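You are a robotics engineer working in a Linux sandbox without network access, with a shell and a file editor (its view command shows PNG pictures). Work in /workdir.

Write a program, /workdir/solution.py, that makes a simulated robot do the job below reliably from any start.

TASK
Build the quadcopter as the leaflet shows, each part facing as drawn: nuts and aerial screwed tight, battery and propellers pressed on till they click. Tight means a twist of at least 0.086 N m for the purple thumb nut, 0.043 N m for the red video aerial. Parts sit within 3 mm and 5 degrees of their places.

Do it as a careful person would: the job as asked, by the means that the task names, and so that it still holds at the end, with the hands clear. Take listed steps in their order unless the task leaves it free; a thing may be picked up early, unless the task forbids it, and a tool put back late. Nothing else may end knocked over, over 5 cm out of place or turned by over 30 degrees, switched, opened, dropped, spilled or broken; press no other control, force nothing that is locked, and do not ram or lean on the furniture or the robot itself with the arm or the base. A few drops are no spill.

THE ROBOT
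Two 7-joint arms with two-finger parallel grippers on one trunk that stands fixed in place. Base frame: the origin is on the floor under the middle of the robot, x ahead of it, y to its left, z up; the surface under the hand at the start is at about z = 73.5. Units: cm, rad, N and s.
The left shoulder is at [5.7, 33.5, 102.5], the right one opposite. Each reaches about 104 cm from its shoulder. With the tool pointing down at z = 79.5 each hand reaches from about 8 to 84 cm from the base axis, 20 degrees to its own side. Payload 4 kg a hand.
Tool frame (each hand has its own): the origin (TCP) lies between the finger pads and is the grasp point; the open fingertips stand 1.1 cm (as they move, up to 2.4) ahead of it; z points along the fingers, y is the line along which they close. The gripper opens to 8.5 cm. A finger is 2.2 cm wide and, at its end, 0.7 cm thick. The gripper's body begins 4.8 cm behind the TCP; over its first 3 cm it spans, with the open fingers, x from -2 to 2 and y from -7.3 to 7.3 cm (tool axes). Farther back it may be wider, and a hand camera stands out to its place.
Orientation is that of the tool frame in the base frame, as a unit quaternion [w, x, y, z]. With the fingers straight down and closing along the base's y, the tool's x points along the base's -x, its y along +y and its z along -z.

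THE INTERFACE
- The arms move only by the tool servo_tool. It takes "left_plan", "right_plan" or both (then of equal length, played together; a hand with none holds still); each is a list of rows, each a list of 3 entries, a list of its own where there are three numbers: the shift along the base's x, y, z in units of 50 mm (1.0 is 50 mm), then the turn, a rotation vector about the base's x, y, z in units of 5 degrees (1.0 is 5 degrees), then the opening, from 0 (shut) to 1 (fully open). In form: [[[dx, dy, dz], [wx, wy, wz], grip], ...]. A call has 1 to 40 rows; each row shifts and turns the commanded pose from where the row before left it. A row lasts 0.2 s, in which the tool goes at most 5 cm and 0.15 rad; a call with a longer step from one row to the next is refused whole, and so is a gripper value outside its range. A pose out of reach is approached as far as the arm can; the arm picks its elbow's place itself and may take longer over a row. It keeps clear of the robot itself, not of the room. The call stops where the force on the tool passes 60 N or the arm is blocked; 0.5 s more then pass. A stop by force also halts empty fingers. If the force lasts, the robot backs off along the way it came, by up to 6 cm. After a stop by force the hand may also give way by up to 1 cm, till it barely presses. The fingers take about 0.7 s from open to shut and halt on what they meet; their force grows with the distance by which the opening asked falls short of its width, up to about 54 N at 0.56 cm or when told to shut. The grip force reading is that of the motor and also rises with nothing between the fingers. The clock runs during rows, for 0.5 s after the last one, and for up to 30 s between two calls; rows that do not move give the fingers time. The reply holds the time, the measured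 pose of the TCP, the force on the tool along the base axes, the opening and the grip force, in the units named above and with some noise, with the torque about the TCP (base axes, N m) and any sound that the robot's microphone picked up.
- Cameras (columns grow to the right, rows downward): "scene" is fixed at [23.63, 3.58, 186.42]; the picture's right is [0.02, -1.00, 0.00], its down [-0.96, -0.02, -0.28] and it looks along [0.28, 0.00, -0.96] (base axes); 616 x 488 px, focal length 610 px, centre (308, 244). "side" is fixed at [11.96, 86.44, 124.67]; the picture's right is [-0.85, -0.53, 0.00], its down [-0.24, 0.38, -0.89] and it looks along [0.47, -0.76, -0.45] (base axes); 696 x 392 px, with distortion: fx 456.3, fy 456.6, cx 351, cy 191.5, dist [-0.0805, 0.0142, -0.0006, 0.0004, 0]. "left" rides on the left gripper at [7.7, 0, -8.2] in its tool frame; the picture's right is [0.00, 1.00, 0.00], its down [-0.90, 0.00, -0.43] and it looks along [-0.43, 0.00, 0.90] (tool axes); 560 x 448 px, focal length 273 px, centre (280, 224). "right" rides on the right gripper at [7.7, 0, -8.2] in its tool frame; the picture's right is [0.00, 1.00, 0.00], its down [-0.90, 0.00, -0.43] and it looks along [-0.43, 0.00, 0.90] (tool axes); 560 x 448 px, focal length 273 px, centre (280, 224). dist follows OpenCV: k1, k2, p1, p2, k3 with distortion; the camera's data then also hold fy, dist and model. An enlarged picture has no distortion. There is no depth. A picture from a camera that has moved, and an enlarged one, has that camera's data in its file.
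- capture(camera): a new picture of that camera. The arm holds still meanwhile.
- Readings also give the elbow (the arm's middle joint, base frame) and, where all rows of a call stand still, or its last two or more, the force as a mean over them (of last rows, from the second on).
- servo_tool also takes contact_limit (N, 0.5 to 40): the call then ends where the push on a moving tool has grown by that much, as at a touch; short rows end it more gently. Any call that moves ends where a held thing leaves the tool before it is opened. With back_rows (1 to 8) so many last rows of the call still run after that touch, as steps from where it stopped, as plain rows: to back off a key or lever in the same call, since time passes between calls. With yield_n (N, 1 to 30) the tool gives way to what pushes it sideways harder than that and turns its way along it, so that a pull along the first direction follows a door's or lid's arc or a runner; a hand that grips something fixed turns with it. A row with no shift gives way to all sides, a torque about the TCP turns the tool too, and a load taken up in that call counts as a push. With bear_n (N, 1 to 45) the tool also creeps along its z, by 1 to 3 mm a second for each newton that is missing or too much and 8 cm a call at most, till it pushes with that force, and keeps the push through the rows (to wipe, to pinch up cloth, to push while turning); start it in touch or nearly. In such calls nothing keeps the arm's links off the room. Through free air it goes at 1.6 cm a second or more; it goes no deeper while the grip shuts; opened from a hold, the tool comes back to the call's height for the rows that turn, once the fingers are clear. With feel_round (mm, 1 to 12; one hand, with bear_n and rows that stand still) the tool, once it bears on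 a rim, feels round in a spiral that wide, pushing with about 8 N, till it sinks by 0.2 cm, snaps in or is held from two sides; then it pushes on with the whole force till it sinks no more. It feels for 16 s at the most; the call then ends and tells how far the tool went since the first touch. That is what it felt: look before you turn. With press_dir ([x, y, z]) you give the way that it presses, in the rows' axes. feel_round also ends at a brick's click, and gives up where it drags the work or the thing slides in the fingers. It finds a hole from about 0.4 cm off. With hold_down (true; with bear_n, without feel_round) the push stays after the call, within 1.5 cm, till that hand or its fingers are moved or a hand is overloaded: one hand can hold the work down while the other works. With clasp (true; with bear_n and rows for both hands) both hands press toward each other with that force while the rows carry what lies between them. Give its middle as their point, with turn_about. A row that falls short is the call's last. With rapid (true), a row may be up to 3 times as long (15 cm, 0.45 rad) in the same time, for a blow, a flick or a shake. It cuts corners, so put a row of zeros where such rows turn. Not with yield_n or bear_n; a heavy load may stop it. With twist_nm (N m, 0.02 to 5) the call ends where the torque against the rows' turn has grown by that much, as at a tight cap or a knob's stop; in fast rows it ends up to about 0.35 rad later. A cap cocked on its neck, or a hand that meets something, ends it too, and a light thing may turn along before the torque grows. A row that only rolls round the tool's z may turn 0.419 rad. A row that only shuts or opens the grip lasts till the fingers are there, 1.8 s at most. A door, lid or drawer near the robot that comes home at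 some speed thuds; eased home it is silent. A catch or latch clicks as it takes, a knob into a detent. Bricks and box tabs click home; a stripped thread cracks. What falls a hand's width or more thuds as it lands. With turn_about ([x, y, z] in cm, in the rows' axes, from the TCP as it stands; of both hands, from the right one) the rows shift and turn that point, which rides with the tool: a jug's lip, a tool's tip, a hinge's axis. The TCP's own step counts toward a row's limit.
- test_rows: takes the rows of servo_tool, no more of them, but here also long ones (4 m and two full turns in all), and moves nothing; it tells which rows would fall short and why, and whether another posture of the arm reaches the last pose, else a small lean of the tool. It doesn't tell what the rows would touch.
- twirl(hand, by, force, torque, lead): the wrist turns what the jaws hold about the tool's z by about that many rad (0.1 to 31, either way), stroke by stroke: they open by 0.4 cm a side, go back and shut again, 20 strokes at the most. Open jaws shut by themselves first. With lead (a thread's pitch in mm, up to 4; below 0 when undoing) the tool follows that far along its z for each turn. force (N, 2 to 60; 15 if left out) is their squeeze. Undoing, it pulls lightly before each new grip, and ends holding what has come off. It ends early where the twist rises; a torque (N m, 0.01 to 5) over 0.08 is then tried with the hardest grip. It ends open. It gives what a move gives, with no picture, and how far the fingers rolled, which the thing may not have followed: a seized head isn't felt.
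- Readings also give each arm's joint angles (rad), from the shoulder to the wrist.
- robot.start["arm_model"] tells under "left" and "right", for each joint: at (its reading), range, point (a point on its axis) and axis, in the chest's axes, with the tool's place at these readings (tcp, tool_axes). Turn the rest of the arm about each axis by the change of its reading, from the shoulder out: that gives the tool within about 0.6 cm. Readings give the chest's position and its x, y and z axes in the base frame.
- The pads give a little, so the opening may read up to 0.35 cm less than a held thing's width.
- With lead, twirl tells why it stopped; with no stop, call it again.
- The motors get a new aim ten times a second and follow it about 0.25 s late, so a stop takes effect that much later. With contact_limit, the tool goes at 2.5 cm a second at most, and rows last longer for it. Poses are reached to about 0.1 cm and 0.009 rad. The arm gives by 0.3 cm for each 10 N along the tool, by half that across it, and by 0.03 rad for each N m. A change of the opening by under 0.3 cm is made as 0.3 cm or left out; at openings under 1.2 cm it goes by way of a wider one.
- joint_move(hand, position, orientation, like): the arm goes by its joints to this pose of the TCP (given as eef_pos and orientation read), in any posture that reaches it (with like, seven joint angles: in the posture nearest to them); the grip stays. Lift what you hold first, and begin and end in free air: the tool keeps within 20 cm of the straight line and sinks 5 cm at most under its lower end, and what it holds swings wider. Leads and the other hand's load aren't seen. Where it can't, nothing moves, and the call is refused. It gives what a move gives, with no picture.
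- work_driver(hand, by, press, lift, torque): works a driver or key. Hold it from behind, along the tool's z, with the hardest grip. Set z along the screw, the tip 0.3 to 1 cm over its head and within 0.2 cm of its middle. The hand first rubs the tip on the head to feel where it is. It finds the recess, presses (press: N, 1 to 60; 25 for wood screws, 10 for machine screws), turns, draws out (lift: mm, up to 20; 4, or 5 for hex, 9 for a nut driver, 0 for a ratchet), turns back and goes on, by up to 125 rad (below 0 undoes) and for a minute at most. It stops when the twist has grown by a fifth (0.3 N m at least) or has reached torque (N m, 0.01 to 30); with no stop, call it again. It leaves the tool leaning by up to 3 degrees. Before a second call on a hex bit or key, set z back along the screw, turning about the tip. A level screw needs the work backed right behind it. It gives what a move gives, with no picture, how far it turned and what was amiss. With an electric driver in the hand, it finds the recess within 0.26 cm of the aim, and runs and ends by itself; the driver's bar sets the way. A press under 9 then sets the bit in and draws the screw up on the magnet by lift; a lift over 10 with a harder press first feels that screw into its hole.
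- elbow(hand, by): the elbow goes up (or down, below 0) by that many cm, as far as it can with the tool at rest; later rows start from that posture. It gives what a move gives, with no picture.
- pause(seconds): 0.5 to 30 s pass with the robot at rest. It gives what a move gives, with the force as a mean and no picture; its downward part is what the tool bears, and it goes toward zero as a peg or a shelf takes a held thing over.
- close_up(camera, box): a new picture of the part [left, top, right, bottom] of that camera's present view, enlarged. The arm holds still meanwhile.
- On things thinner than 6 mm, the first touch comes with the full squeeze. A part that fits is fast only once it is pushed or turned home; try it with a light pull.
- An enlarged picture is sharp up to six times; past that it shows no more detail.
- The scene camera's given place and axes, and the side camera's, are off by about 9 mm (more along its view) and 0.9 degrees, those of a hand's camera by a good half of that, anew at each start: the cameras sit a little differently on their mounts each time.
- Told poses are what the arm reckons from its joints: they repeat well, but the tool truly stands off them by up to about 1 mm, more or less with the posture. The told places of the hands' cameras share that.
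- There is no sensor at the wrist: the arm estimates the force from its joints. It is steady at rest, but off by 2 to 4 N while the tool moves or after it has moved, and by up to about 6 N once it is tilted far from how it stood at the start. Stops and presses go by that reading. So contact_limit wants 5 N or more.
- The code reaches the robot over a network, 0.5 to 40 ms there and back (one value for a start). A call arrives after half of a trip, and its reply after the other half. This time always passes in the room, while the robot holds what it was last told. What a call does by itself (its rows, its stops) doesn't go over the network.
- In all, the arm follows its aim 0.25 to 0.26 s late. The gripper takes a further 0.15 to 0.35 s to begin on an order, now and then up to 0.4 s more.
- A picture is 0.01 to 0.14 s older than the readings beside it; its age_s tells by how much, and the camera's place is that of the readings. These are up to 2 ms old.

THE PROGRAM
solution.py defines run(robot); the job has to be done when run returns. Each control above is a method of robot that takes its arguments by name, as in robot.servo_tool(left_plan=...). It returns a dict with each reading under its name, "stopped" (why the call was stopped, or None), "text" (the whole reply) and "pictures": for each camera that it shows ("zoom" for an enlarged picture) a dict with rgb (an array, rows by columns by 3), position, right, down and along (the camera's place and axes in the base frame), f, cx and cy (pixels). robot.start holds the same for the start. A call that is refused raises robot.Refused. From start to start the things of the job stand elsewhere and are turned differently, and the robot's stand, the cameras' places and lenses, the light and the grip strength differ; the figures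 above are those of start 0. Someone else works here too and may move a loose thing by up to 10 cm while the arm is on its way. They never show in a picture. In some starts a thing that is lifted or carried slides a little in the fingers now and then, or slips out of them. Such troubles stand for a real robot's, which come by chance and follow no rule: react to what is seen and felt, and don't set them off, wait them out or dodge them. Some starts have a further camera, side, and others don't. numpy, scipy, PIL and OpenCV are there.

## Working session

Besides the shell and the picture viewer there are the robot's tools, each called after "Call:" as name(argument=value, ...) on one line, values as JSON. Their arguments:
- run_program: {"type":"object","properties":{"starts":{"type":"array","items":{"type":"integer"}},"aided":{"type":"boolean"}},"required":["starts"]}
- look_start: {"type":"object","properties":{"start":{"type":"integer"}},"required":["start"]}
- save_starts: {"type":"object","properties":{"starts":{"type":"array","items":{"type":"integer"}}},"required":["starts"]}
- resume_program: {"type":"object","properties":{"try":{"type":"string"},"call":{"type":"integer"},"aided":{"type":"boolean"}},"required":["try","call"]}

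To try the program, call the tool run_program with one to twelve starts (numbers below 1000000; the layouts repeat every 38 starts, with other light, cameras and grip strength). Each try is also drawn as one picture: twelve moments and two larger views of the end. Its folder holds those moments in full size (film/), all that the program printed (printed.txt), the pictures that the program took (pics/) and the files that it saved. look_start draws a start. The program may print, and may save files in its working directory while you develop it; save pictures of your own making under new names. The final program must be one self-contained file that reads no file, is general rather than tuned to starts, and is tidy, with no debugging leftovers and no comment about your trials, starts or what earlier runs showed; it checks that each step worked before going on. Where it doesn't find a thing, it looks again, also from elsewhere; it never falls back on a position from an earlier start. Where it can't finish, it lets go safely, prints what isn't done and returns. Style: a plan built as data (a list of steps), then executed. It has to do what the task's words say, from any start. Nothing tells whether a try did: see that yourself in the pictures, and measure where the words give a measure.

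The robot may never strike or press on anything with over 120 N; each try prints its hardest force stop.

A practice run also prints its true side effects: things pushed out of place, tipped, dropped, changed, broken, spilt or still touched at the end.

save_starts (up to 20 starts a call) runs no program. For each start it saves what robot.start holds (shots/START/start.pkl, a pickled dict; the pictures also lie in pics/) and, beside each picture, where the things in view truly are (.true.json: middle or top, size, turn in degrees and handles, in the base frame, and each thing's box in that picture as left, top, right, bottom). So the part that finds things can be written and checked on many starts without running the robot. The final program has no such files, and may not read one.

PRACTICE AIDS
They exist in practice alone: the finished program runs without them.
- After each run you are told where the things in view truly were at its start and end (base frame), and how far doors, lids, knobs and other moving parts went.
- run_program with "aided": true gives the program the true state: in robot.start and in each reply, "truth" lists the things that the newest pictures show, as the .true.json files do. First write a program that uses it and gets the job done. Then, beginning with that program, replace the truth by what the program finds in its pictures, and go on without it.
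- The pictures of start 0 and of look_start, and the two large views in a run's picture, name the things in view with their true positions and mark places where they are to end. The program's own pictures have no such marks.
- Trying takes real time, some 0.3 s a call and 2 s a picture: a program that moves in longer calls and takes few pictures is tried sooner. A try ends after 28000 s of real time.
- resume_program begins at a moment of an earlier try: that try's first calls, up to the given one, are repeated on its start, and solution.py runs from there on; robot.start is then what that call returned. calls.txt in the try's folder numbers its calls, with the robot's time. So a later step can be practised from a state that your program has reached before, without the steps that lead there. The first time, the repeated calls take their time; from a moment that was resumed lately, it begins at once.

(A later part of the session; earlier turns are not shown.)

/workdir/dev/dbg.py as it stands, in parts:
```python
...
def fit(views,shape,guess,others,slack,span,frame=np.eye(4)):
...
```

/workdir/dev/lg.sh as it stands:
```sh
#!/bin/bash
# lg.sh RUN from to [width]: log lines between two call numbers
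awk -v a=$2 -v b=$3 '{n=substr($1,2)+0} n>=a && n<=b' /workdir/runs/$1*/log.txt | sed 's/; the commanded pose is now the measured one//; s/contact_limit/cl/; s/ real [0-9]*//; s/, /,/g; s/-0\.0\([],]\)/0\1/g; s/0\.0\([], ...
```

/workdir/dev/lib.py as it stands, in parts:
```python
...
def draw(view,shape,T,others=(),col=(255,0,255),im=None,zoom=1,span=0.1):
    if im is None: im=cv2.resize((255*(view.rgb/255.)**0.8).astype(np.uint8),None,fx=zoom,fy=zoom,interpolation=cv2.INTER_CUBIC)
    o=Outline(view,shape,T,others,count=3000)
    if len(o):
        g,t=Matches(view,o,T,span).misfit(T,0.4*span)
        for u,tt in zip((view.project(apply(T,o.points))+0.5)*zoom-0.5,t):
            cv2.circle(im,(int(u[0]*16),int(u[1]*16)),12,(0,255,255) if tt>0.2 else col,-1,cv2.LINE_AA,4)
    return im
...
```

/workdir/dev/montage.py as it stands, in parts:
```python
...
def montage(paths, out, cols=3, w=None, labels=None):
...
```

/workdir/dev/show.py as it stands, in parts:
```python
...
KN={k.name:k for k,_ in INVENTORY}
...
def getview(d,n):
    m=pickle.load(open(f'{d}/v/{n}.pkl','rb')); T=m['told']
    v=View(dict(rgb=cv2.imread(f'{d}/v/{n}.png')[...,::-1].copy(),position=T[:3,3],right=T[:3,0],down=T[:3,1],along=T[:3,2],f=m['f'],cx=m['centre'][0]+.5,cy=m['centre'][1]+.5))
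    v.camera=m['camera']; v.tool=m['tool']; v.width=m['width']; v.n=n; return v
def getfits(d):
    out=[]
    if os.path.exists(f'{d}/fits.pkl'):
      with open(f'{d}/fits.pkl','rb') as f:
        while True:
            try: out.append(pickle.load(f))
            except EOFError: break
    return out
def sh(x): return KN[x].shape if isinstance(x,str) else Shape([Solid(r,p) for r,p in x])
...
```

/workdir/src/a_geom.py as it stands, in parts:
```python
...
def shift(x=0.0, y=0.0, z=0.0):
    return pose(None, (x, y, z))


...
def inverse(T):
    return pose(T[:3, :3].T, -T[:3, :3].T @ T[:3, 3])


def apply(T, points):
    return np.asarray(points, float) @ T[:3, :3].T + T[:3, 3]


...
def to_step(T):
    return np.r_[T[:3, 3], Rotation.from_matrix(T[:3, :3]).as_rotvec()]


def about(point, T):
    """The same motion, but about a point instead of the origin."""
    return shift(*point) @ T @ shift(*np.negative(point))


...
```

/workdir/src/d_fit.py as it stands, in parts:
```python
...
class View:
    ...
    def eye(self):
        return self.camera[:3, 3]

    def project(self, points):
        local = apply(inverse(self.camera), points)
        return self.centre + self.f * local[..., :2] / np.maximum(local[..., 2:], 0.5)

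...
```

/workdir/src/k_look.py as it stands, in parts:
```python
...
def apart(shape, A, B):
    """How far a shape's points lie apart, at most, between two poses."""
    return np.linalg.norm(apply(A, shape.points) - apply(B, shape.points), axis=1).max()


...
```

```bash
cd /workdir; python3 dev/show.py 025_start7 119 123 123r; cp dev/m.png dev/m1.png; python3 dev/show.py 025_start6 87 91 91r; python3 - <<'EOF'
import cv2,numpy as np
cv2.imwrite('/workdir/dev/m.png',np.vstack([cv2.imread('/workdir/dev/m1.png'),cv2.imread('/workdir/dev/m.png')]))
EOF
dev/lg.sh 025_start9 186 251 200 | grep -v "fit#" | grep -vE "^\[(19[4-9]|20[0-9]|21[0-9])\] [lr] "
```

```text
[186] l 2  t301 p[60.04,24.67,79.45] e[-0.02,-0.05,0.03] w3.09 F[1.3,1.1,-0.3]
[187] l 1 {'cl': 8} t302 p[59.92,24.7,76.89] e[-0.1,-0.04,-0.01] w3.09 F[1.1,-0.3,-0.5]
[188] l 1  t304 p[59.92,24.7,76.9] e[-0.1,-0.04,0] w1.6 F[0.9,-0.1,-0.1]
[190] l 1  t305 p[59.99,24.72,78.4] e[0,0,0] w0.0 F[0.9,1.1,-1.3] stopped in row 1 (left hand): the held thing left the tool
[190] TROUBLE the white arm slipped out of the fingers
[190] > let_go left
[191] l 7  t306 p[59.98,24.73,80.44] e[0,0,0] w0.0 F[1.5,0.7,-1.7] stopped in row 2 (left hand): the held thing left the tool
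[191] > let_go right
[192] l 27  t311 p[37.97,54.0,105.48] e[-0.03,0,-0.02] w0.0 F[1.9,0.3,-3.3]
[192] > let_go left
[192] > let_go right
[193] TRUTH red motor arm [52.6,-13.0,76.0] yaw -44.0 tilt 0 foot 73.5
[193] TRUTH red motor arm [52.2,-0.2,76.0] yaw 47.0 tilt 0 foot 73.5
[193] TRUTH white motor arm [60,22.7,76.0] yaw -87.0 tilt 0 foot 73.5
[193] TRUTH white motor arm [39.4,-0.6,76.0] yaw 137.0 tilt 0 foot 73.5
[193] TRUTH red video aerial [48.1,7.8,77.1] yaw 45.0 tilt 0 foot 73.5
[193] > review
[218] WORLD leaflet[86.5,-7.2,-4.8] bottom plate[46.2,-6.8,1.0] top plate[39.4,44.3,-77.6] yellow propeller[79.0,-36.3,20.5] yellow propeller[41.2,-29.8,62.2] blue propeller[57.3,-29.3,60.6] blue prop
[218] STATE review 
[218] > mount rear right arm
[218] > take white arm[59.9,22.8,76.0] left lean0/0 open3.1 cost0.34
[220] l 27  t360 p[59.76,24.93,81.43] e[-0.17,-0.09,-0.12] w4.12 F[1.0,0.9,-1.3]
[222] l 2  t362 p[59.79,25.03,79.47] e[-0.16,-0.04,-0.09] w3.13 F[0.6,0.9,-0.1]
[223] l 1 {'cl': 8} t363 p[59.79,24.92,76.97] e[-0.16,-0.1,-0.07] w3.13 F[1.3,-0.1,-0.2]
[224] l 1  t364 p[59.83,25.0,77.03] e[-0.12,-0.02,-0.01] w1.6 F[1.4,-0.3,-1.2]
[226] l 1  t365 p[59.79,25.01,78.51] e[-0.16,-0.03,0] w1.6 F[0.6,1.4,-1.5]
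[226] < take 1.0
[227] l 17  t369 p[41.3,-11.79,82.51] e[-0.18,-0.11,-0.03] w1.6 F[1.6,-0.5,-0.9]
[227] > line_up 
[229] l 1  t370 p[41.43,-11.61,82.62] e[-0.12,-0.12,0.05] w1.6 F[1.3,-0.4,-0.9]
[230] > lower left 
[231] l 1  t371 p[41.31,-11.51,82.57] e[-0.18,-0.04,0] w1.6 F[1.1,1.2,-0.5]
[232] l 30 {'cl': 8} t374 p[41.33,-11.57,81.23] e[0,0,0] w1.6 F[0.2,0.7,0.9] stopped in row 11 (left hand): the force on the tool changed by as much as was asked; the commanded pose now lies on the ro
[232] < lower 3.6
[233] l 1  t375 p[41.33,-11.57,82.74] e[0,0,-0.04] w1.6 F[0.4,-0.4,-2.0]
[233] > line_up 
[235] l 1  t375 p[41.41,-11.49,82.49] e[0.03,0.11,-0.09] w1.6 F[-0.4,0.3,-2.0]
[237] l 1  t376 p[41.41,-11.67,82.65] e[0.04,0.03,0.02] w1.6 F[0.6,-0.3,-1.2]
[238] > lower left 
[239] l 1  t377 p[41.32,-11.56,82.57] e[0.01,0.07,-0.02] w1.6 F[1.5,0,-1.3]
[240] l 30 {'cl': 8} t381 p[41.31,-11.56,80.28] e[0,0,0] w1.6 F[0.7,-0.3,0.6] stopped in row 15 (left hand): the force on the tool changed by as much as was asked; the commanded pose now lies on the r
[240] < lower 2.628
[241] l 2  t382 p[41.35,-11.53,82.82] e[0.04,0.03,0.02] w1.6 F[0.4,-0.3,-3.7]
[241] > line_up 
[242] TROUBLE the drone is not where it was
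[242] > let_go left
[243] l 1  t383 p[41.27,-11.56,84.26] e[-0.04,0.02,-0.04] w1.6 F[0.5,0.4,-4.2]
[244] l 16  t387 p[59.97,25.12,79.29] e[0.08,-0.04,0.09] w1.6 F[1.4,-0.6,0.1]
[244] > lower left  
[245] l 1  t388 p[59.84,25.18,79.37] e[0.08,-0.03,0.17] w1.6 F[0.7,-0.6,0.1]
[246] l 14 {'cl': 6} t390 p[59.86,25.19,77.88] e[0,0,0] w1.6 F[0.7,0.4,-1.4] stopped in row 11 (left hand): the force on the tool changed by as much as was asked; the commanded pose now lies on the ro
[246] < lower 0.219
[247] l 1  t392 p[59.76,25.19,77.78] e[-0.1,0,-0.1] w2.29 F[1.4,0.2,0.2]
[248] l 3  t393 p[59.82,25.13,82.33] e[-0.07,0,-0.05] w2.29 F[0.9,-0.2,-1.1]
[249] l 5  t394 p[59.84,25.11,91.47] e[-0.05,-0.02,-0.08] w2.29 F[0.1,-0.8,-0.8]
[249] > let_go right
[250] l 27  t400 p[38.11,54.14,105.49] e[0.06,0.13,-0.09] w2.29 F[0.9,-0.3,-0.7]
[250] > let_go left
[250] > let_go right
[251] TRUTH drone bottom plate [59.0,32.2,77.2] yaw 142.0 tilt 7 foot 73.5
[251] TRUTH blue motor driver board [58.4,31.5,75.9] yaw 142.0 tilt 7 foot 74.9
[251] TRUTH purple flight controller [58.9,32.0,76.9] yaw 142.0 tilt 7 foot 76.0
[251] TRUTH small drone camera [63.2,37.6,77.5] yaw 142.0 tilt 7 foot 76.0
[251] TRUTH red motor arm [67.9,33.1,77.6] yaw 5.0 tilt 6 foot 74.7
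[251] TRUTH red motor arm [57.6,41.0,77.7] yaw 100.0 tilt 6 foot 74.8
[251] TRUTH white motor arm [59.9,23.1,76.5] yaw -85.0 tilt 9 foot 73.3
[251] TRUTH white motor arm [49.9,30.9,76.3] yaw -171.0 tilt 6 foot 73.4
[251] TRUTH red video aerial [50.2,11.3,74.3] yaw 178.0 tilt 87 foot 73.0
[251] > review
```

View /workdir/dev/m.png

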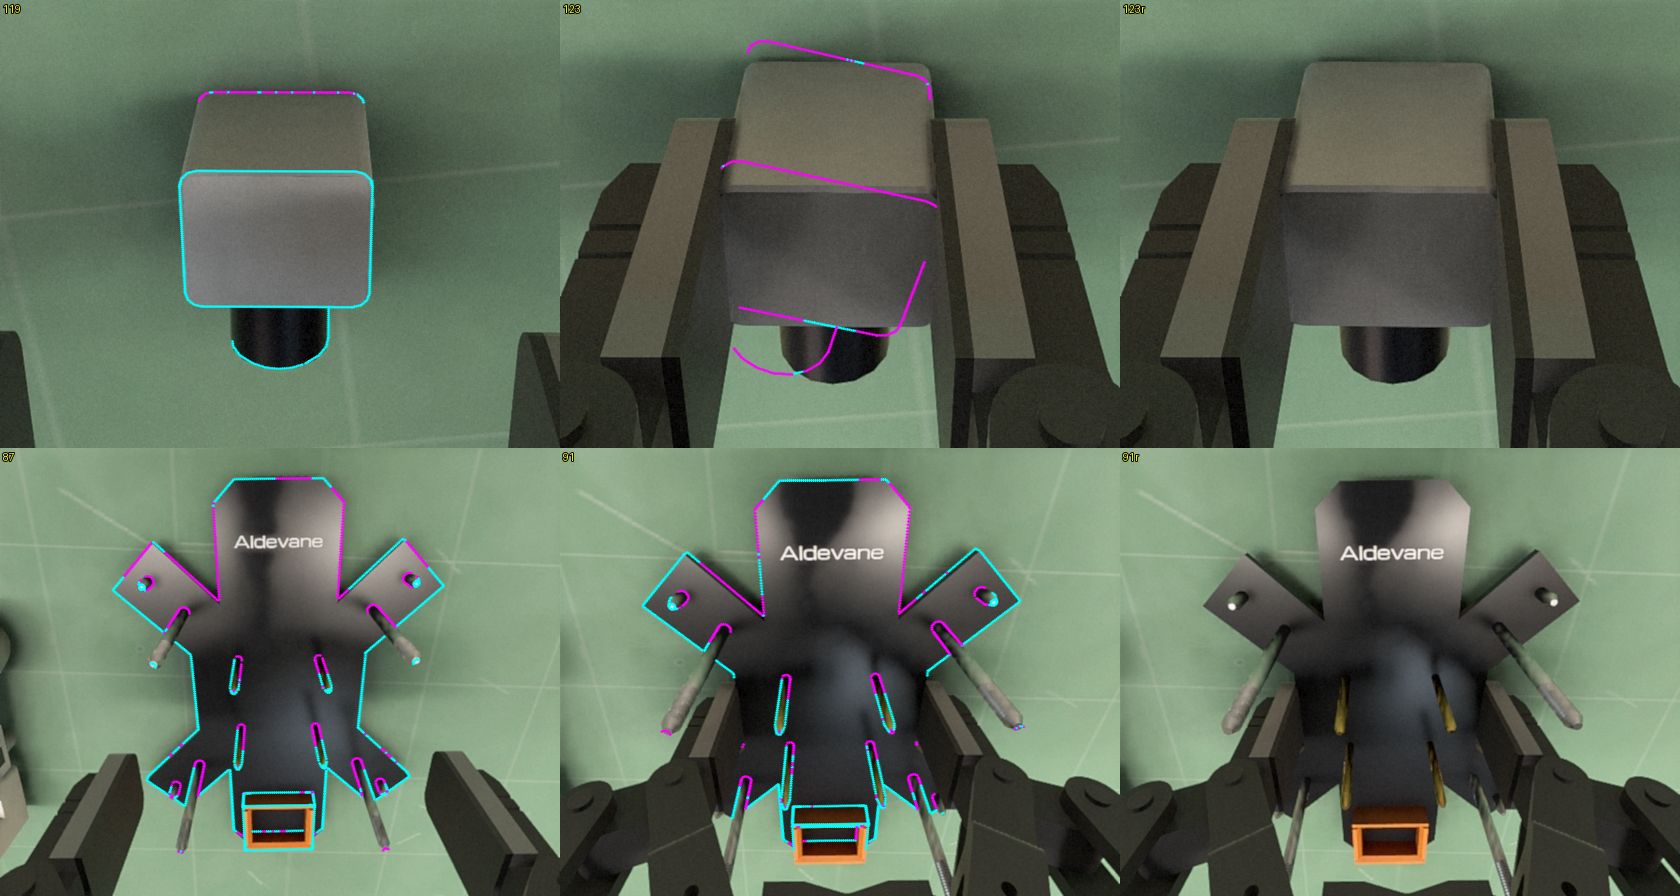

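```bash
cd /workdir; dev/lg.sh 025_start9 221 242 130 | grep "fit#" | head -30;  python3 dev/show.py 025_start9 230 238 242r; grep -hE "< lower|> mount|> set_down" runs/025_start*/log.txt runs/024_start*/log.txt | awk '/mount/{m=$4" "$5" "$6} /set_down/{sd=1} /< lower/{ if(!sd && $4>0.5) print $1,m,$4; sd=0}'
```

```text
[221]   fit#221 spot white arm score 0.92 n1022 d[-0.05,-0.03,0] rot[0,0,-0.1]
[225]   fit#225 measure_grasp white arm score 0.77 n372 d[0.06,0.05,0.03] rot[-0.1,0,-0.4]
[228]   fit#228 measure_load white arm score 0.62 n268 d[0.2,0.21,0.06] rot[0.8,-0.9,0.1]
[228]   fit#228 measure_load white arm score 0.75 n273 d[-0.22,-0.21,-0.72] rot[-1.6,1.4,0.1]
[228]   fit#228 measure_drone drone score 0.91 n548 d[-0.12,0.05,0] rot[0,0,0.6]
[230]   fit#230 measure_load white arm score 0.74 n279 d[0,-0.01,0] rot[-0.1,-0.1,0]
[230]   fit#230 measure_drone drone score 0.92 n558 d[-0.01,0,0] rot[0,0,0]
[234]   fit#234 measure_load white arm score 0.74 n277 d[0,0,0] rot[0,0,0]
[234]   fit#234 measure_drone drone score 0.91 n557 d[0.02,-0.01,0] rot[0,0,0]
[236]   fit#236 measure_load white arm score 0.74 n278 d[0.01,-0.01,0] rot[-0.1,-0.1,0]
[236]   fit#236 measure_drone drone score 0.91 n550 d[0.02,0.01,0] rot[0,0,0]
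[238]   fit#238 measure_load white arm score 0.73 n294 d[-0.02,0.02,-0.01] rot[0,0.1,0.2]
[238]   fit#238 measure_drone drone score 0.91 n559 d[-0.05,0,0] rot[0,0,0]
[242]   fit#242 measure_load white arm score 0.76 n276 d[0.01,-0.01,0] rot[0.1,0,-0.2]
[242]   fit#242 measure_drone drone score 0.14 n583 d[0,0.54,0] rot[0,0,-0.2]
[242]   fit#242 measure_drone drone score 0.09 n620 d[-0.38,-0.49,0] rot[0,0,0.1]
[242]   fit#242 measure_drone drone score 0.18 n581 d[-0.5,0.23,0] rot[0,0,0.2]
[242]   fit#242 measure_drone drone score 0.06 n619 d[-0.28,-0.28,0] rot[0,0,-0.1]
[242]   fit#242 measure_drone drone score 0.23 n560 d[0.26,0.22,0] rot[0,0,0.5]
[242]   fit#242 measure_drone drone score 0.06 n632 d[-0.43,-0.1,0] rot[0,0,-0.4]
[242]   fit#242 measure_drone drone score 0.06 n641 d[-0.61,0.06,0] rot[0,0,0.3]
[242]   fit#242 measure_drone drone score 0.06 n631 d[-0.39,0.36,0] rot[0,0,-0.6]
[242]   fit#242 measure_drone drone score 0.05 n600 d[0.18,0.51,0] rot[0,0,0.3]
[248] top plate real 1.31
[254] top plate real 1.395
[260] top plate real 1.588
[266] top plate real 1.568
[232] top plate real 1.249
[254] front left nut 0.553
[552] top plate real 1.238
[558] top plate real 1.217
[161] camera real 236 0.661
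[452] top plate real 1.271
[232] rear right arm 3.6
[240] rear right arm 2.628
[331] rear right arm 2.155
[421] top plate real 1.202
[429] top plate real 1.281
[435] top plate real 1.527
[441] top plate real 1.313
[506] rear left nut 0.609
[335] top plate real 1.398
[221] top plate real 1.234
[229] top plate real 1.339
[235] top plate real 1.548
```

View /workdir/dev/m.png

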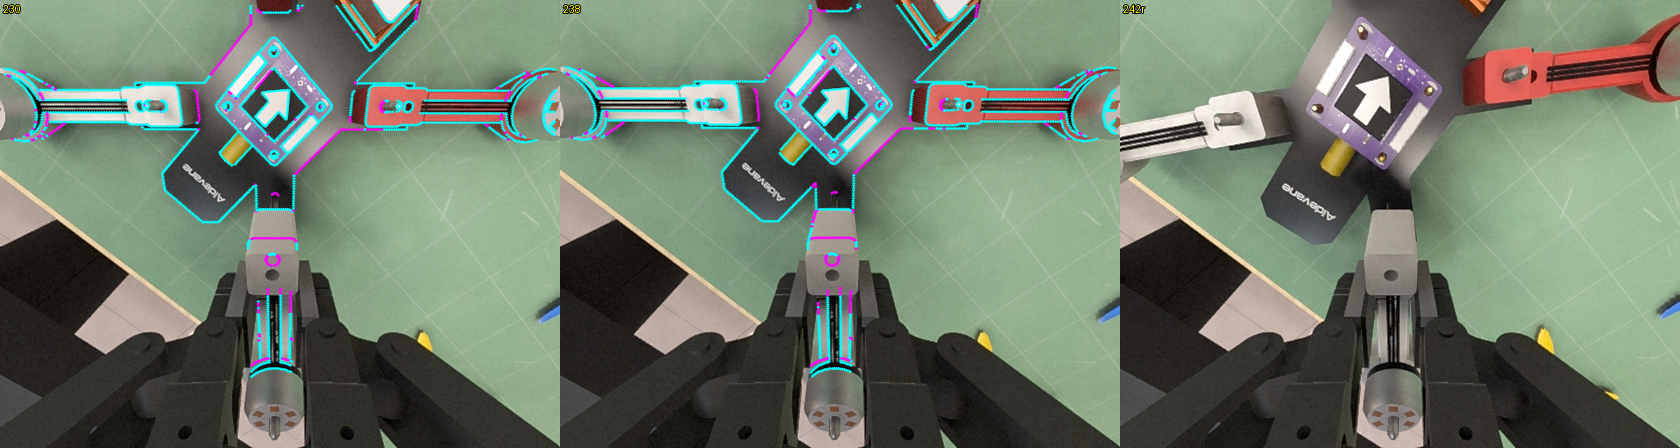

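```bash
cd /workdir; grep -lE "^\[248\] < lower 1.31" runs/025_start*/log.txt; dev/lg.sh 025_start1/ 240 274 150 2>/dev/null | head -0; awk '{n=substr($1,2)+0} n>=243 && n<=275' runs/025_start1/log.txt | grep -v "> l" | sed 's/; the commanded pose.*//; s/stopped in row.*/STOP/; s/, /,/g; s/-0\.0\([],]\)/0\1/g; s/0\.0\([],]\)/0\1/g' | cut -c1-120; python3 dev/show.py 025_start1 246 246r 264r
```

```text
runs/025_start1/log.txt
[243] l 19  t397 p[54.08,-1.92,82.59] e[-0.07,0.04,-0.02] w4.16 F[1.0,1.6,-0.3]
[244]   fit#244 measure_load top plate score 0.94 n906 d[0,0.01,0] rot[0,0,0]
[244]   fit#244 measure_drone drone score 0.97 n351 d[-0.03,-0.02,-0.01] rot[0,0,0.1]
[245] l 1  t398 p[54.01,-1.83,81.96] e[-0.08,0.11,-0.02] w4.16 F[0.9,1.8,-0.5]
[246]   fit#246 measure_load top plate score 0.93 n903 d[0,0,0] rot[0,0,0]
[246]   fit#246 measure_drone drone score 0.96 n333 d[0,0.03,0] rot[0,0,0]
[247] l 1  t399 p[54.06,-1.92,81.96] e[-0.03,0.06,-0.03] w4.16 F[1.1,0.8,-0.3]
[248] l 15 {'contact_limit': 8} t401 p[54.0,-1.86,81.36] e[0,0,0] w4.16 F[0.8,0.7,-1.4] STOP
[248] < lower 1.31
[249] l 1  t401 p[54.02,-1.89,82.21] e[0.02,-0.03,0.01] w4.16 F[0.8,1.5,0.4]
[250]   fit#250 measure_load top plate score 0.93 n902 d[0,0,0] rot[0,0,0]
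[250]   fit#250 measure_drone drone score 0.97 n338 d[-0.01,0,0] rot[0,0,0]
[251] l 1  t402 p[54.04,-1.86,81.93] e[0.05,-0.01,-0.01] w4.16 F[1.4,1.8,1.1]
[252]   fit#252 measure_load top plate score 0.92 n906 d[0,0,0] rot[0,0,0]
[252]   fit#252 measure_drone drone score 0.96 n326 d[0,0.01,-0.01] rot[0,0,0]
[253] l 1  t403 p[54.02,-1.9,81.92] e[0.07,-0.04,0.01] w4.16 F[0.6,1.7,-0.2]
[254] l 15 {'contact_limit': 8} t405 p[54.03,-1.88,81.44] e[0,0,0] w4.16 F[1.1,2.7,0] STOP
[254] < lower 1.395
[255] l 1  t406 p[54.0,-1.88,82.16] e[-0.03,0,-0.04] w4.16 F[1.8,1.4,-1.1]
[256]   fit#256 measure_load top plate score 0.93 n903 d[0,0,0] rot[0,0,0]
[256]   fit#256 measure_drone drone score 0.97 n321 d[-0.01,0.03,0] rot[0,0,0]
[257] l 1  t407 p[54.02,-1.96,81.95] e[-0.03,0,-0.03] w4.16 F[1.6,1.2,-0.3]
[258]   fit#258 measure_load top plate score 0.93 n905 d[0,0,0] rot[0,0,0]
[258]   fit#258 measure_drone drone score 0.95 n339 d[0.02,-0.01,-0.01] rot[0,0,0]
[259] l 1  t408 p[54.0,-2.0,81.96] e[-0.08,-0.03,0] w4.16 F[1.6,1.2,-0.3]
[260] l 15 {'contact_limit': 8} t410 p[54.1,-2.06,81.63] e[0,0,0] w4.16 F[1.7,2.0,1.8] STOP
[260] < lower 1.588
[261] l 1  t411 p[54.07,-2.0,82.13] e[-0.03,0.06,-0.06] w4.16 F[1.8,1.5,-0.4]
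[262]   fit#262 measure_load top plate score 0.93 n907 d[0,0,0] rot[0,0,0]
[262]   fit#262 measure_drone drone score 0.96 n340 d[-0.03,0,0] rot[0,0,0]
[263] l 1  t412 p[54.03,-1.76,81.99] e[-0.07,0.07,0] w4.16 F[1.3,1.0,0.3]
[264]   fit#264 measure_load top plate score 0.92 n899 d[0,0,0] rot[0,0,0]
[264]   fit#264 measure_drone drone score 0.96 n327 d[0.01,0.01,0] rot[0,0,0]
[265] l 1  t412 p[54.11,-1.71,81.95] e[-0.02,0.13,-0.04] w4.16 F[2.0,2.5,-0.6]
[266] l 15 {'contact_limit': 8} t414 p[54.14,-1.78,81.6] e[0,0,0] w4.16 F[1.7,1.8,0.6] STOP
[266] < lower 1.568
[267] l 1  t415 p[54.11,-1.76,82.13] e[-0.03,0.02,-0.05] w4.16 F[1.9,0.3,0.8]
[268]   fit#268 measure_load top plate score 0.92 n903 d[0,0,0] rot[0,0,0]
[268]   fit#268 measure_drone drone score 0.97 n337 d[0.01,-0.01,0] rot[0,0,0]
[269] l 1  t416 p[53.85,-1.84,81.93] e[-0.07,0.01,-0.05] w4.16 F[2.0,1.1,2.2]
[270]   fit#270 measure_load top plate score 0.93 n901 d[0,0,0] rot[0,0,0]
[270]   fit#270 measure_drone drone score 0.95 n327 d[0,0,0] rot[0,0,0]
[271] l 1  t417 p[53.87,-1.85,81.91] e[-0.09,0,-0.1] w4.16 F[2.1,1.5,1.1]
[272] l 15 {'contact_limit': 8} t421 p[53.94,-1.85,80.14] e[0,0,0] w4.16 F[0.2,1.4,-0.4] STOP
[272] < lower 0.111
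[273] l 1  t422 p[53.94,-1.85,80.14] e[0,0,0] w4.92 F[0.5,1.2,-1.2]
[274] l 3  t423 p[53.97,-1.87,84.66] e[0.01,0.02,0.02] w4.92 F[0.9,2.0,0.2]
[274] > measure real 469
[275]   fit#275 measure_drone drone score 0.91 n388 d[-0.03,0.05,0] rot[0,0,-0.1]
[275]   fit#275 measure top plate score 0.89 n1017 d[-0.03,0.02,0.07] rot[0.1,-0.2,-0.1]
[275] < seated top plate [-0.03,-0.03,0.07] tilt 0.2 yaw -0.1
[275] STATE mount top plate
[275] > mount front left nut real 470
[275] > take thumb nut[44.0,36.0,74.4] left lean0/0 open3.0 cost0.03 real 471
```

View /workdir/dev/m.png

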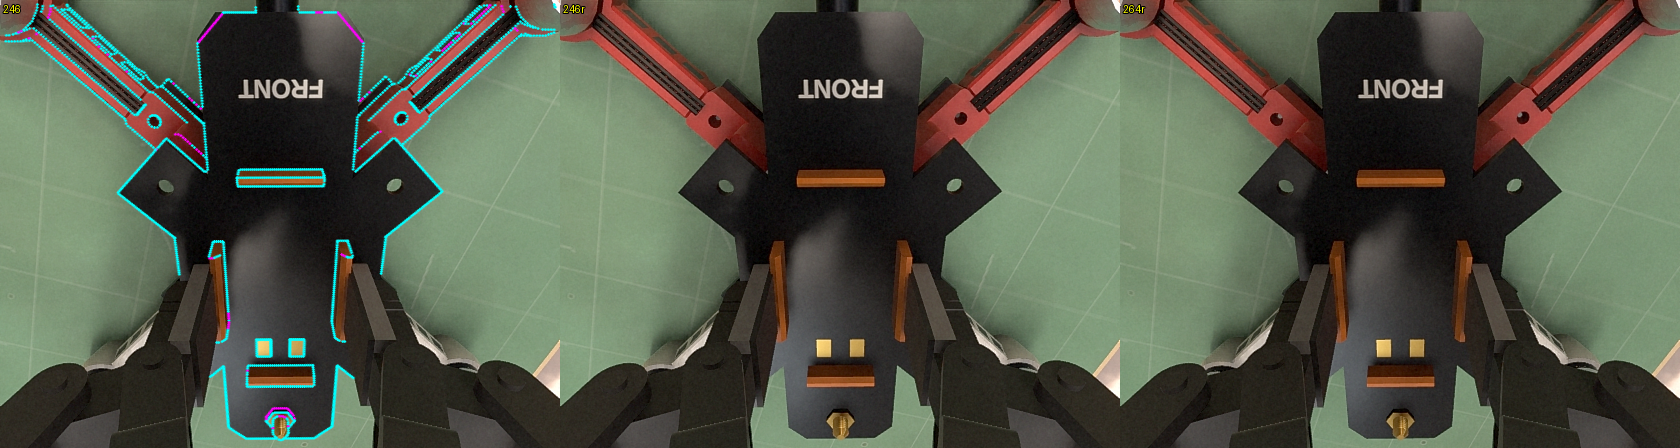

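```bash
cd /workdir; cat > dev/slides.py <<'EOF'
import os
exec(open('/workdir/dev/show.py').read().split("if __name__")[0])
for d in sorted(glob.glob('/workdir/runs/'+sys.argv[1]+'*')):
    F=[f for f in getfits(d) if f['who']=='measure_load']
    ns=sorted({f['n'] for f in F})
    for n in ns:
        fs=[f for f in F if f['n']==n]; shape=sh(fs[0]['shape'])
        if len(fs)>1 or apart(shape,fs[0]['guess'],fs[0]['pose'])>0.12:
            tool=pickle.load(open(f'{d}/v/{n}.pkl','rb'))['tool']
            def rel(T):
                s=to_step(about((0,0,-2),np.eye(4))@shift(z=-2)@inverse(tool)@T@inverse(fs[0]['guess'])@tool@shift(z=2)); return np.r_[s[:3].round(2),np.degrees(s[3:]).round(1)].tolist()
            print(d[-8:],n,fs[0]['name'],len(fs),rel(fs[0]['pose']),rel(fs[-1]['pose']) if len(fs)>1 else '')
EOF
python3 dev/slides.py 02[45] | sed 's/, /,/g; s/-0\.0\([],]\)/0\1/g; s/0\.0\([],]\)/0\1/g'; grep -h "measure_load" runs/025_start*/log.txt | awk '{for(i=1;i<=NF;i++) if($i=="score") s=$(i+1); n=$4" "($5=="score"?"":$5); c[n]++; t[n]+=s; if(s<0.65) l[n]++} END{for(n in c) print n,c[n],t[n]/c[n],l[n]+0}'
```

```text
4_start0 274 white arm 2 [0.07,-0.01,-0.07,0.2,2.3,-0.2] [0.03,-0.01,-0.03,0.1,2.3,-0.2]
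4_start0 583 aerial 2 [-0.08,-0.02,0.11,-0.2,1.7,0.1] [-0.23,-0.03,0.27,-0.2,4.9,0.4]
4_start0 715 battery 2 [0.09,0,-0.08,-0.1,0.7,-0.1] [0.13,-0.01,-0.13,0.1,1.0,-0.1]
4_start0 736 blue propeller 2 [-0.03,-0.02,0.07,0.2,1.9,0.6] [-0.04,-0.02,0.08,0.1,2.2,0.7]
4_start0 758 yellow propeller 10 [-0.07,-0.11,-0.02,0.6,0.2,-0.7] [-0.09,0.01,0.12,0.4,-0.1,-6.2]
4_start0 821 blue propeller 6 [0.01,0.05,-0.01,-0.3,0.1,0.2] [-0.06,0.03,0.07,0.8,1.3,-6.9]
4_start2 62 yellow propeller 1 [0.05,0.01,-0.05,0.4,-0.6,0.2] 
4_start2 124 driver board 21 [0,0,-0.01,0.1,-0.6,0] [-0.29,0.01,-0.15,0.3,-20.3,0.5]
4_start2 126 driver board 21 [-0.01,0,0,0,0,0] [-0.18,0,-0.2,0.1,-14.9,0.4]
4_start2 162 camera 21 [0.03,0,-0.02,0.1,0,0] [-0.37,0.02,0.24,0,-20.4,0]
4_start2 324 thumb nut 21 [-0.02,0,0.02,0,-0.3,0] [-0.32,0,0.45,0.1,-9.8,0.2]
4_start2 375 thumb nut 21 [-0.03,0,0.03,0,0.2,0] [-0.25,0,0.33,0.1,-3.2,0]
4_start3 93 driver board 21 [0,0.01,0,0.1,0.1,0.1] [-0.1,0,-0.3,0.2,-16.6,0.4]
4_start3 95 driver board 21 [0,0,-0.01,0.1,0.1,-0.1] [-0.08,-0.01,-0.32,0.1,-16.1,0]
4_start3 126 camera 21 [-0.02,0.07,-0.03,0.4,-1.4,-0.1] [-0.27,0.01,0.18,0,-8.5,-0.6]
4_start3 357 thumb nut 3 [-0.02,0,0.02,0,0.6,0] [-0.14,-0.01,0.2,0.1,-2.6,0.2]
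4_start3 475 battery 1 [0.06,0,-0.05,0,0.7,0] 
_start12 109 driver board 21 [0,0,-0.01,-0.1,-0.1,0] [-0.14,0,-0.35,0,-18.3,-0.2]
_start12 111 driver board 21 [0,0,0,0,-0.1,0] [-0.12,0,-0.28,0.2,-13.9,-0.1]
_start12 113 driver board 21 [0,0,0,0,-0.2,0] [-0.12,0,-0.31,0.1,-14.5,-0.1]
_start12 115 driver board 21 [0,0,0.01,0,0.2,-0.1] [-0.15,0.01,-0.26,0,-14.2,-0.2]
_start12 147 camera 21 [0.15,-0.01,0.03,0.2,0.7,-0.1] [-0.26,-0.02,0.32,0.1,-20,0.5]
_start12 229 white arm 2 [0.05,-0.01,-0.07,0.1,2.2,0.3] [0.03,-0.01,-0.04,-0.1,2.3,0.4]
_start12 245 top plate 2 [0.28,0.04,0.02,-0.6,0.5,0.2] [0,0,0.57,0.1,-2.0,0.1]
_start12 332 aerial 1 [-0.06,0,0.07,0,1.7,-0.1] 
_start12 429 yellow propeller 2 [0.06,0.02,0.08,1.7,0.3,0.5] [0,0,0.27,0.2,-0.1,0.1]
_start15 100 yellow propeller 1 [0.03,-0.01,-0.06,-0.5,0.6,-0.2] 
_start15 764 blue propeller 1 [0,-0.01,-0.02,-0.1,-0.9,0.2] 
_start15 803 yellow propeller 2 [0.03,0.01,-0.04,0.4,1.5,-0.1] [0.1,0,-0.17,0.3,2.7,-0.2]
_start19 187 driver board 21 [0,-0.02,-0.01,-0.1,-0.4,0.2] [-0.22,-0.02,-0.13,-0.4,-14.9,-0.4]
_start19 189 driver board 21 [0,0,0,0,-0.1,0] [-0.23,0,-0.12,-0.3,-14.5,-0.5]
_start19 191 driver board 21 [0,0,0,0,-0.1,0.1] [-0.23,0,-0.1,-0.3,-14.2,-0.6]
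_start19 238 camera 21 [0.02,-0.01,-0.01,0,0.4,0] [-0.48,0.02,0.25,0,-23.5,-0.3]
_start19 242 camera 21 [0,0,0,0.1,0,0] [-0.34,0.02,0.1,-0.1,-21.6,-0.7]
_start19 244 camera 2 [-0.01,0,0,0,0,0.1] [-0.62,0.01,0.56,0,-4.0,0.1]
_start19 423 thumb nut 21 [-0.03,0,0.03,0.2,0.6,0.1] [-0.53,0.01,0.34,0.1,-26.2,0]
_start19 508 blue propeller 2 [0.04,-0.02,-0.02,-0.7,2.2,0.3] [0.09,0,-0.1,-0.6,3.2,0.5]
_start22 421 aerial 2 [-0.04,0.02,0.05,-1.1,0,-1.0] [-0.04,0.02,0.07,-0.5,3.6,-0.5]
_start22 469 battery 2 [0.21,-0.06,0.02,-0.2,-0.4,0] [0.04,0,0.43,-0.1,0.8,-0.1]
5_start5 63 camera 21 [0.01,0.01,-0.01,0,-0.1,0.2] [-0.52,0.02,0.4,-0.2,-18.2,0.2]
5_start5 94 driver board 21 [0,0,-0.01,0.4,-0.1,0.1] [-0.13,0.03,-0.25,0,-15.8,-0.2]
5_start5 96 driver board 21 [0.01,0,0,0.2,0,0] [-0.1,0.02,-0.26,-0.1,-13.4,-0.5]
5_start5 98 driver board 21 [0,0,0,0.1,0,0] [-0.13,0.01,-0.24,0.2,-14.6,-0.2]
5_start6 63 blue propeller 2 [-0.02,0.01,0.03,0.5,-0.3,-3.3] [-0.03,0.01,0.04,0.4,-0.3,-3.4]
5_start7 94 driver board 21 [0.21,0,0.02,-0.2,-1.1,0] [-0.12,0,0.01,-0.6,-17.0,-0.6]
5_start7 395 white arm 2 [0.01,0,-0.02,0,-3.7,-0.8] [-0.01,0,0.01,0,-4.1,-0.8]
5_start7 448 top plate 2 [0.04,-0.02,0.02,0.2,1.4,-0.1] [-0.02,0,0.67,0,-2.8,-0.2]
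5_start7 490 thumb nut 1 [-0.13,-0.01,-0.01,0,0.2,0] 
5_start7 543 aerial 7 [0.1,0.04,0.01,0,0,0.1] [0.52,-0.12,0.49,-0.3,7.4,-1.8]
5_start7 617 yellow propeller 2 [0.17,0.03,0.08,1.2,1.2,0.1] [0.01,0.01,0.37,0.6,0.1,0.1]
5_start9 62 aerial 1 [-0.05,0,0.07,0,1.8,0] 
5_start9 228 white arm 2 [0.26,0,-0.01,-0.1,1.2,-0.1] [-0.25,-0.01,0.64,-0.1,-2.1,-0.1]
5_start9 324 white arm 21 [0.03,-0.01,-0.02,-0.3,-0.1,-0.1] [-0.47,-0.01,0.36,0.6,-23.7,-0.1]
5_start9 371 white arm 2 [-0.07,-0.01,0.05,0.4,-1.3,-0.1] [-0.09,-0.01,0.08,0.4,-1.5,-0.1]
5_start9 502 thumb nut 1 [0.09,0,0.03,-0.1,1.6,0] 
white arm 87 0.762989 22
yellow propeller 48 0.904167 0
aerial  40 0.759 6
red arm 47 0.898511 0
flight controller 24 0.864583 0
blue propeller 64 0.904687 0
top plate 52 0.911346 2
driver board 247 0.503684 218
thumb nut 122 0.745246 16
bottom plate 8 0.73375 0
battery  23 0.818261 1
camera  113 0.588053 69
```

```bash
cd /workdir; cat > dev/show1.py <<'EOF'
"""show1.py RUN:n[r] ... : first fit's result on each picture, cropped to the part"""
import os
exec(open('/workdir/dev/show.py').read().split("if __name__")[0])
ims=[]
for a in sys.argv[1:]:
    r,n=a.split(':'); raw=n.endswith('r'); refit=n.endswith('f'); n=int(n.rstrip('rf')); d=f'/workdir/runs/{r}'; v=getview(d,n); f=[f for f in getfits(d) if f['n']==n][0]
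    shape=KN[f['name']].shape if f['name'] in KN else sh(f['shape']); oth=[(sh(s),T) for s,T in f['others']]; T=f['pose']
    if refit: r=fit([v],shape,f['guess'],oth,f['slack'],f['span'],v.tool if f['who']=='measure_load' else np.eye(4)); T=r.pose; print(a,round(r.score,2))
    u=v.project(apply(T,shape.points)); c=(u.min(0)+u.max(0))/2; h=min(224,(u.max(0)-u.min(0)).max()/2+12); z=max(1,int(round(224/h)))
    im=cv2.resize((255*(v.rgb/255.)**0.8).astype(np.uint8),None,fx=z,fy=z,interpolation=cv2.INTER_CUBIC)
    if not raw: im=draw(v,shape,T,oth,im=im,zoom=z)
    ims.append(cv2.resize(cv2.getRectSubPix(im,(int(2*h*z),)*2,tuple(map(float,c*z))),(400,400),interpolation=cv2.INTER_AREA))
montage(ims,'/workdir/dev/m.png',4,None,sys.argv[1:])
EOF
python3 dev/show1.py 025_start12:109 025_start12:109r 025_start5:94 025_start5:94r 025_start9:324 025_start9:324r 025_start19:423 025_start19:423r
```

```text
(no output)
```

View /workdir/dev/m.png

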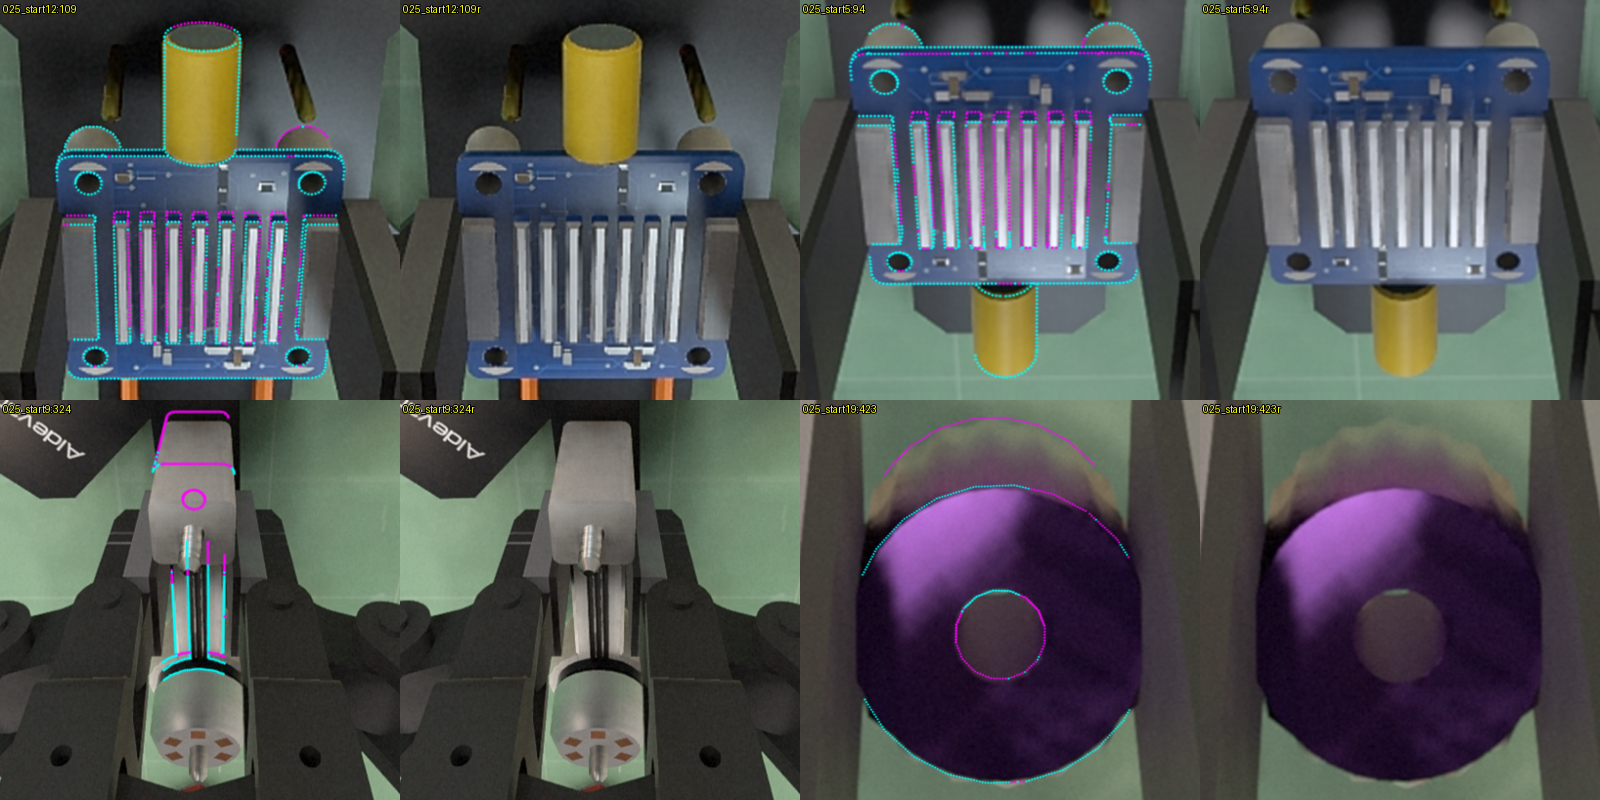

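```bash
cd /workdir; ls; wc -l src/*.py dev/*.py dev/*.sh
```

```text
__pycache__
bak
dev
pics
runs
shots
solution.py
src
start0
    81 src/a_geom.py
   136 src/b_solid.py
   139 src/c_parts.py
   205 src/d_fit.py
   176 src/e_find.py
   188 src/f_hand.py
   111 src/g_kinds.py
   136 src/h_bench.py
   230 src/i_choose.py
    53 src/j_move.py
   153 src/k_look.py
   139 src/l_handle.py
   185 src/m_build.py
    33 src/z_run.py
    88 dev/ba.py
    93 dev/dbg.py
    35 dev/lib.py
    32 dev/lib0.py
    37 dev/lib1.py
    17 dev/montage.py
    21 dev/ortho.py
    49 dev/pmodels.py
     5 dev/quick.py
    28 dev/show.py
    13 dev/show1.py
    12 dev/slides.py
    11 dev/st.py
    21 dev/t1.py
    21 dev/t2.py
    39 dev/t3.py
    11 dev/x1.py
    17 dev/x2.py
    16 dev/x_collect.py
     3 dev/build.sh
     3 dev/lg.sh
     2 dev/snap.sh
  2539 total
```

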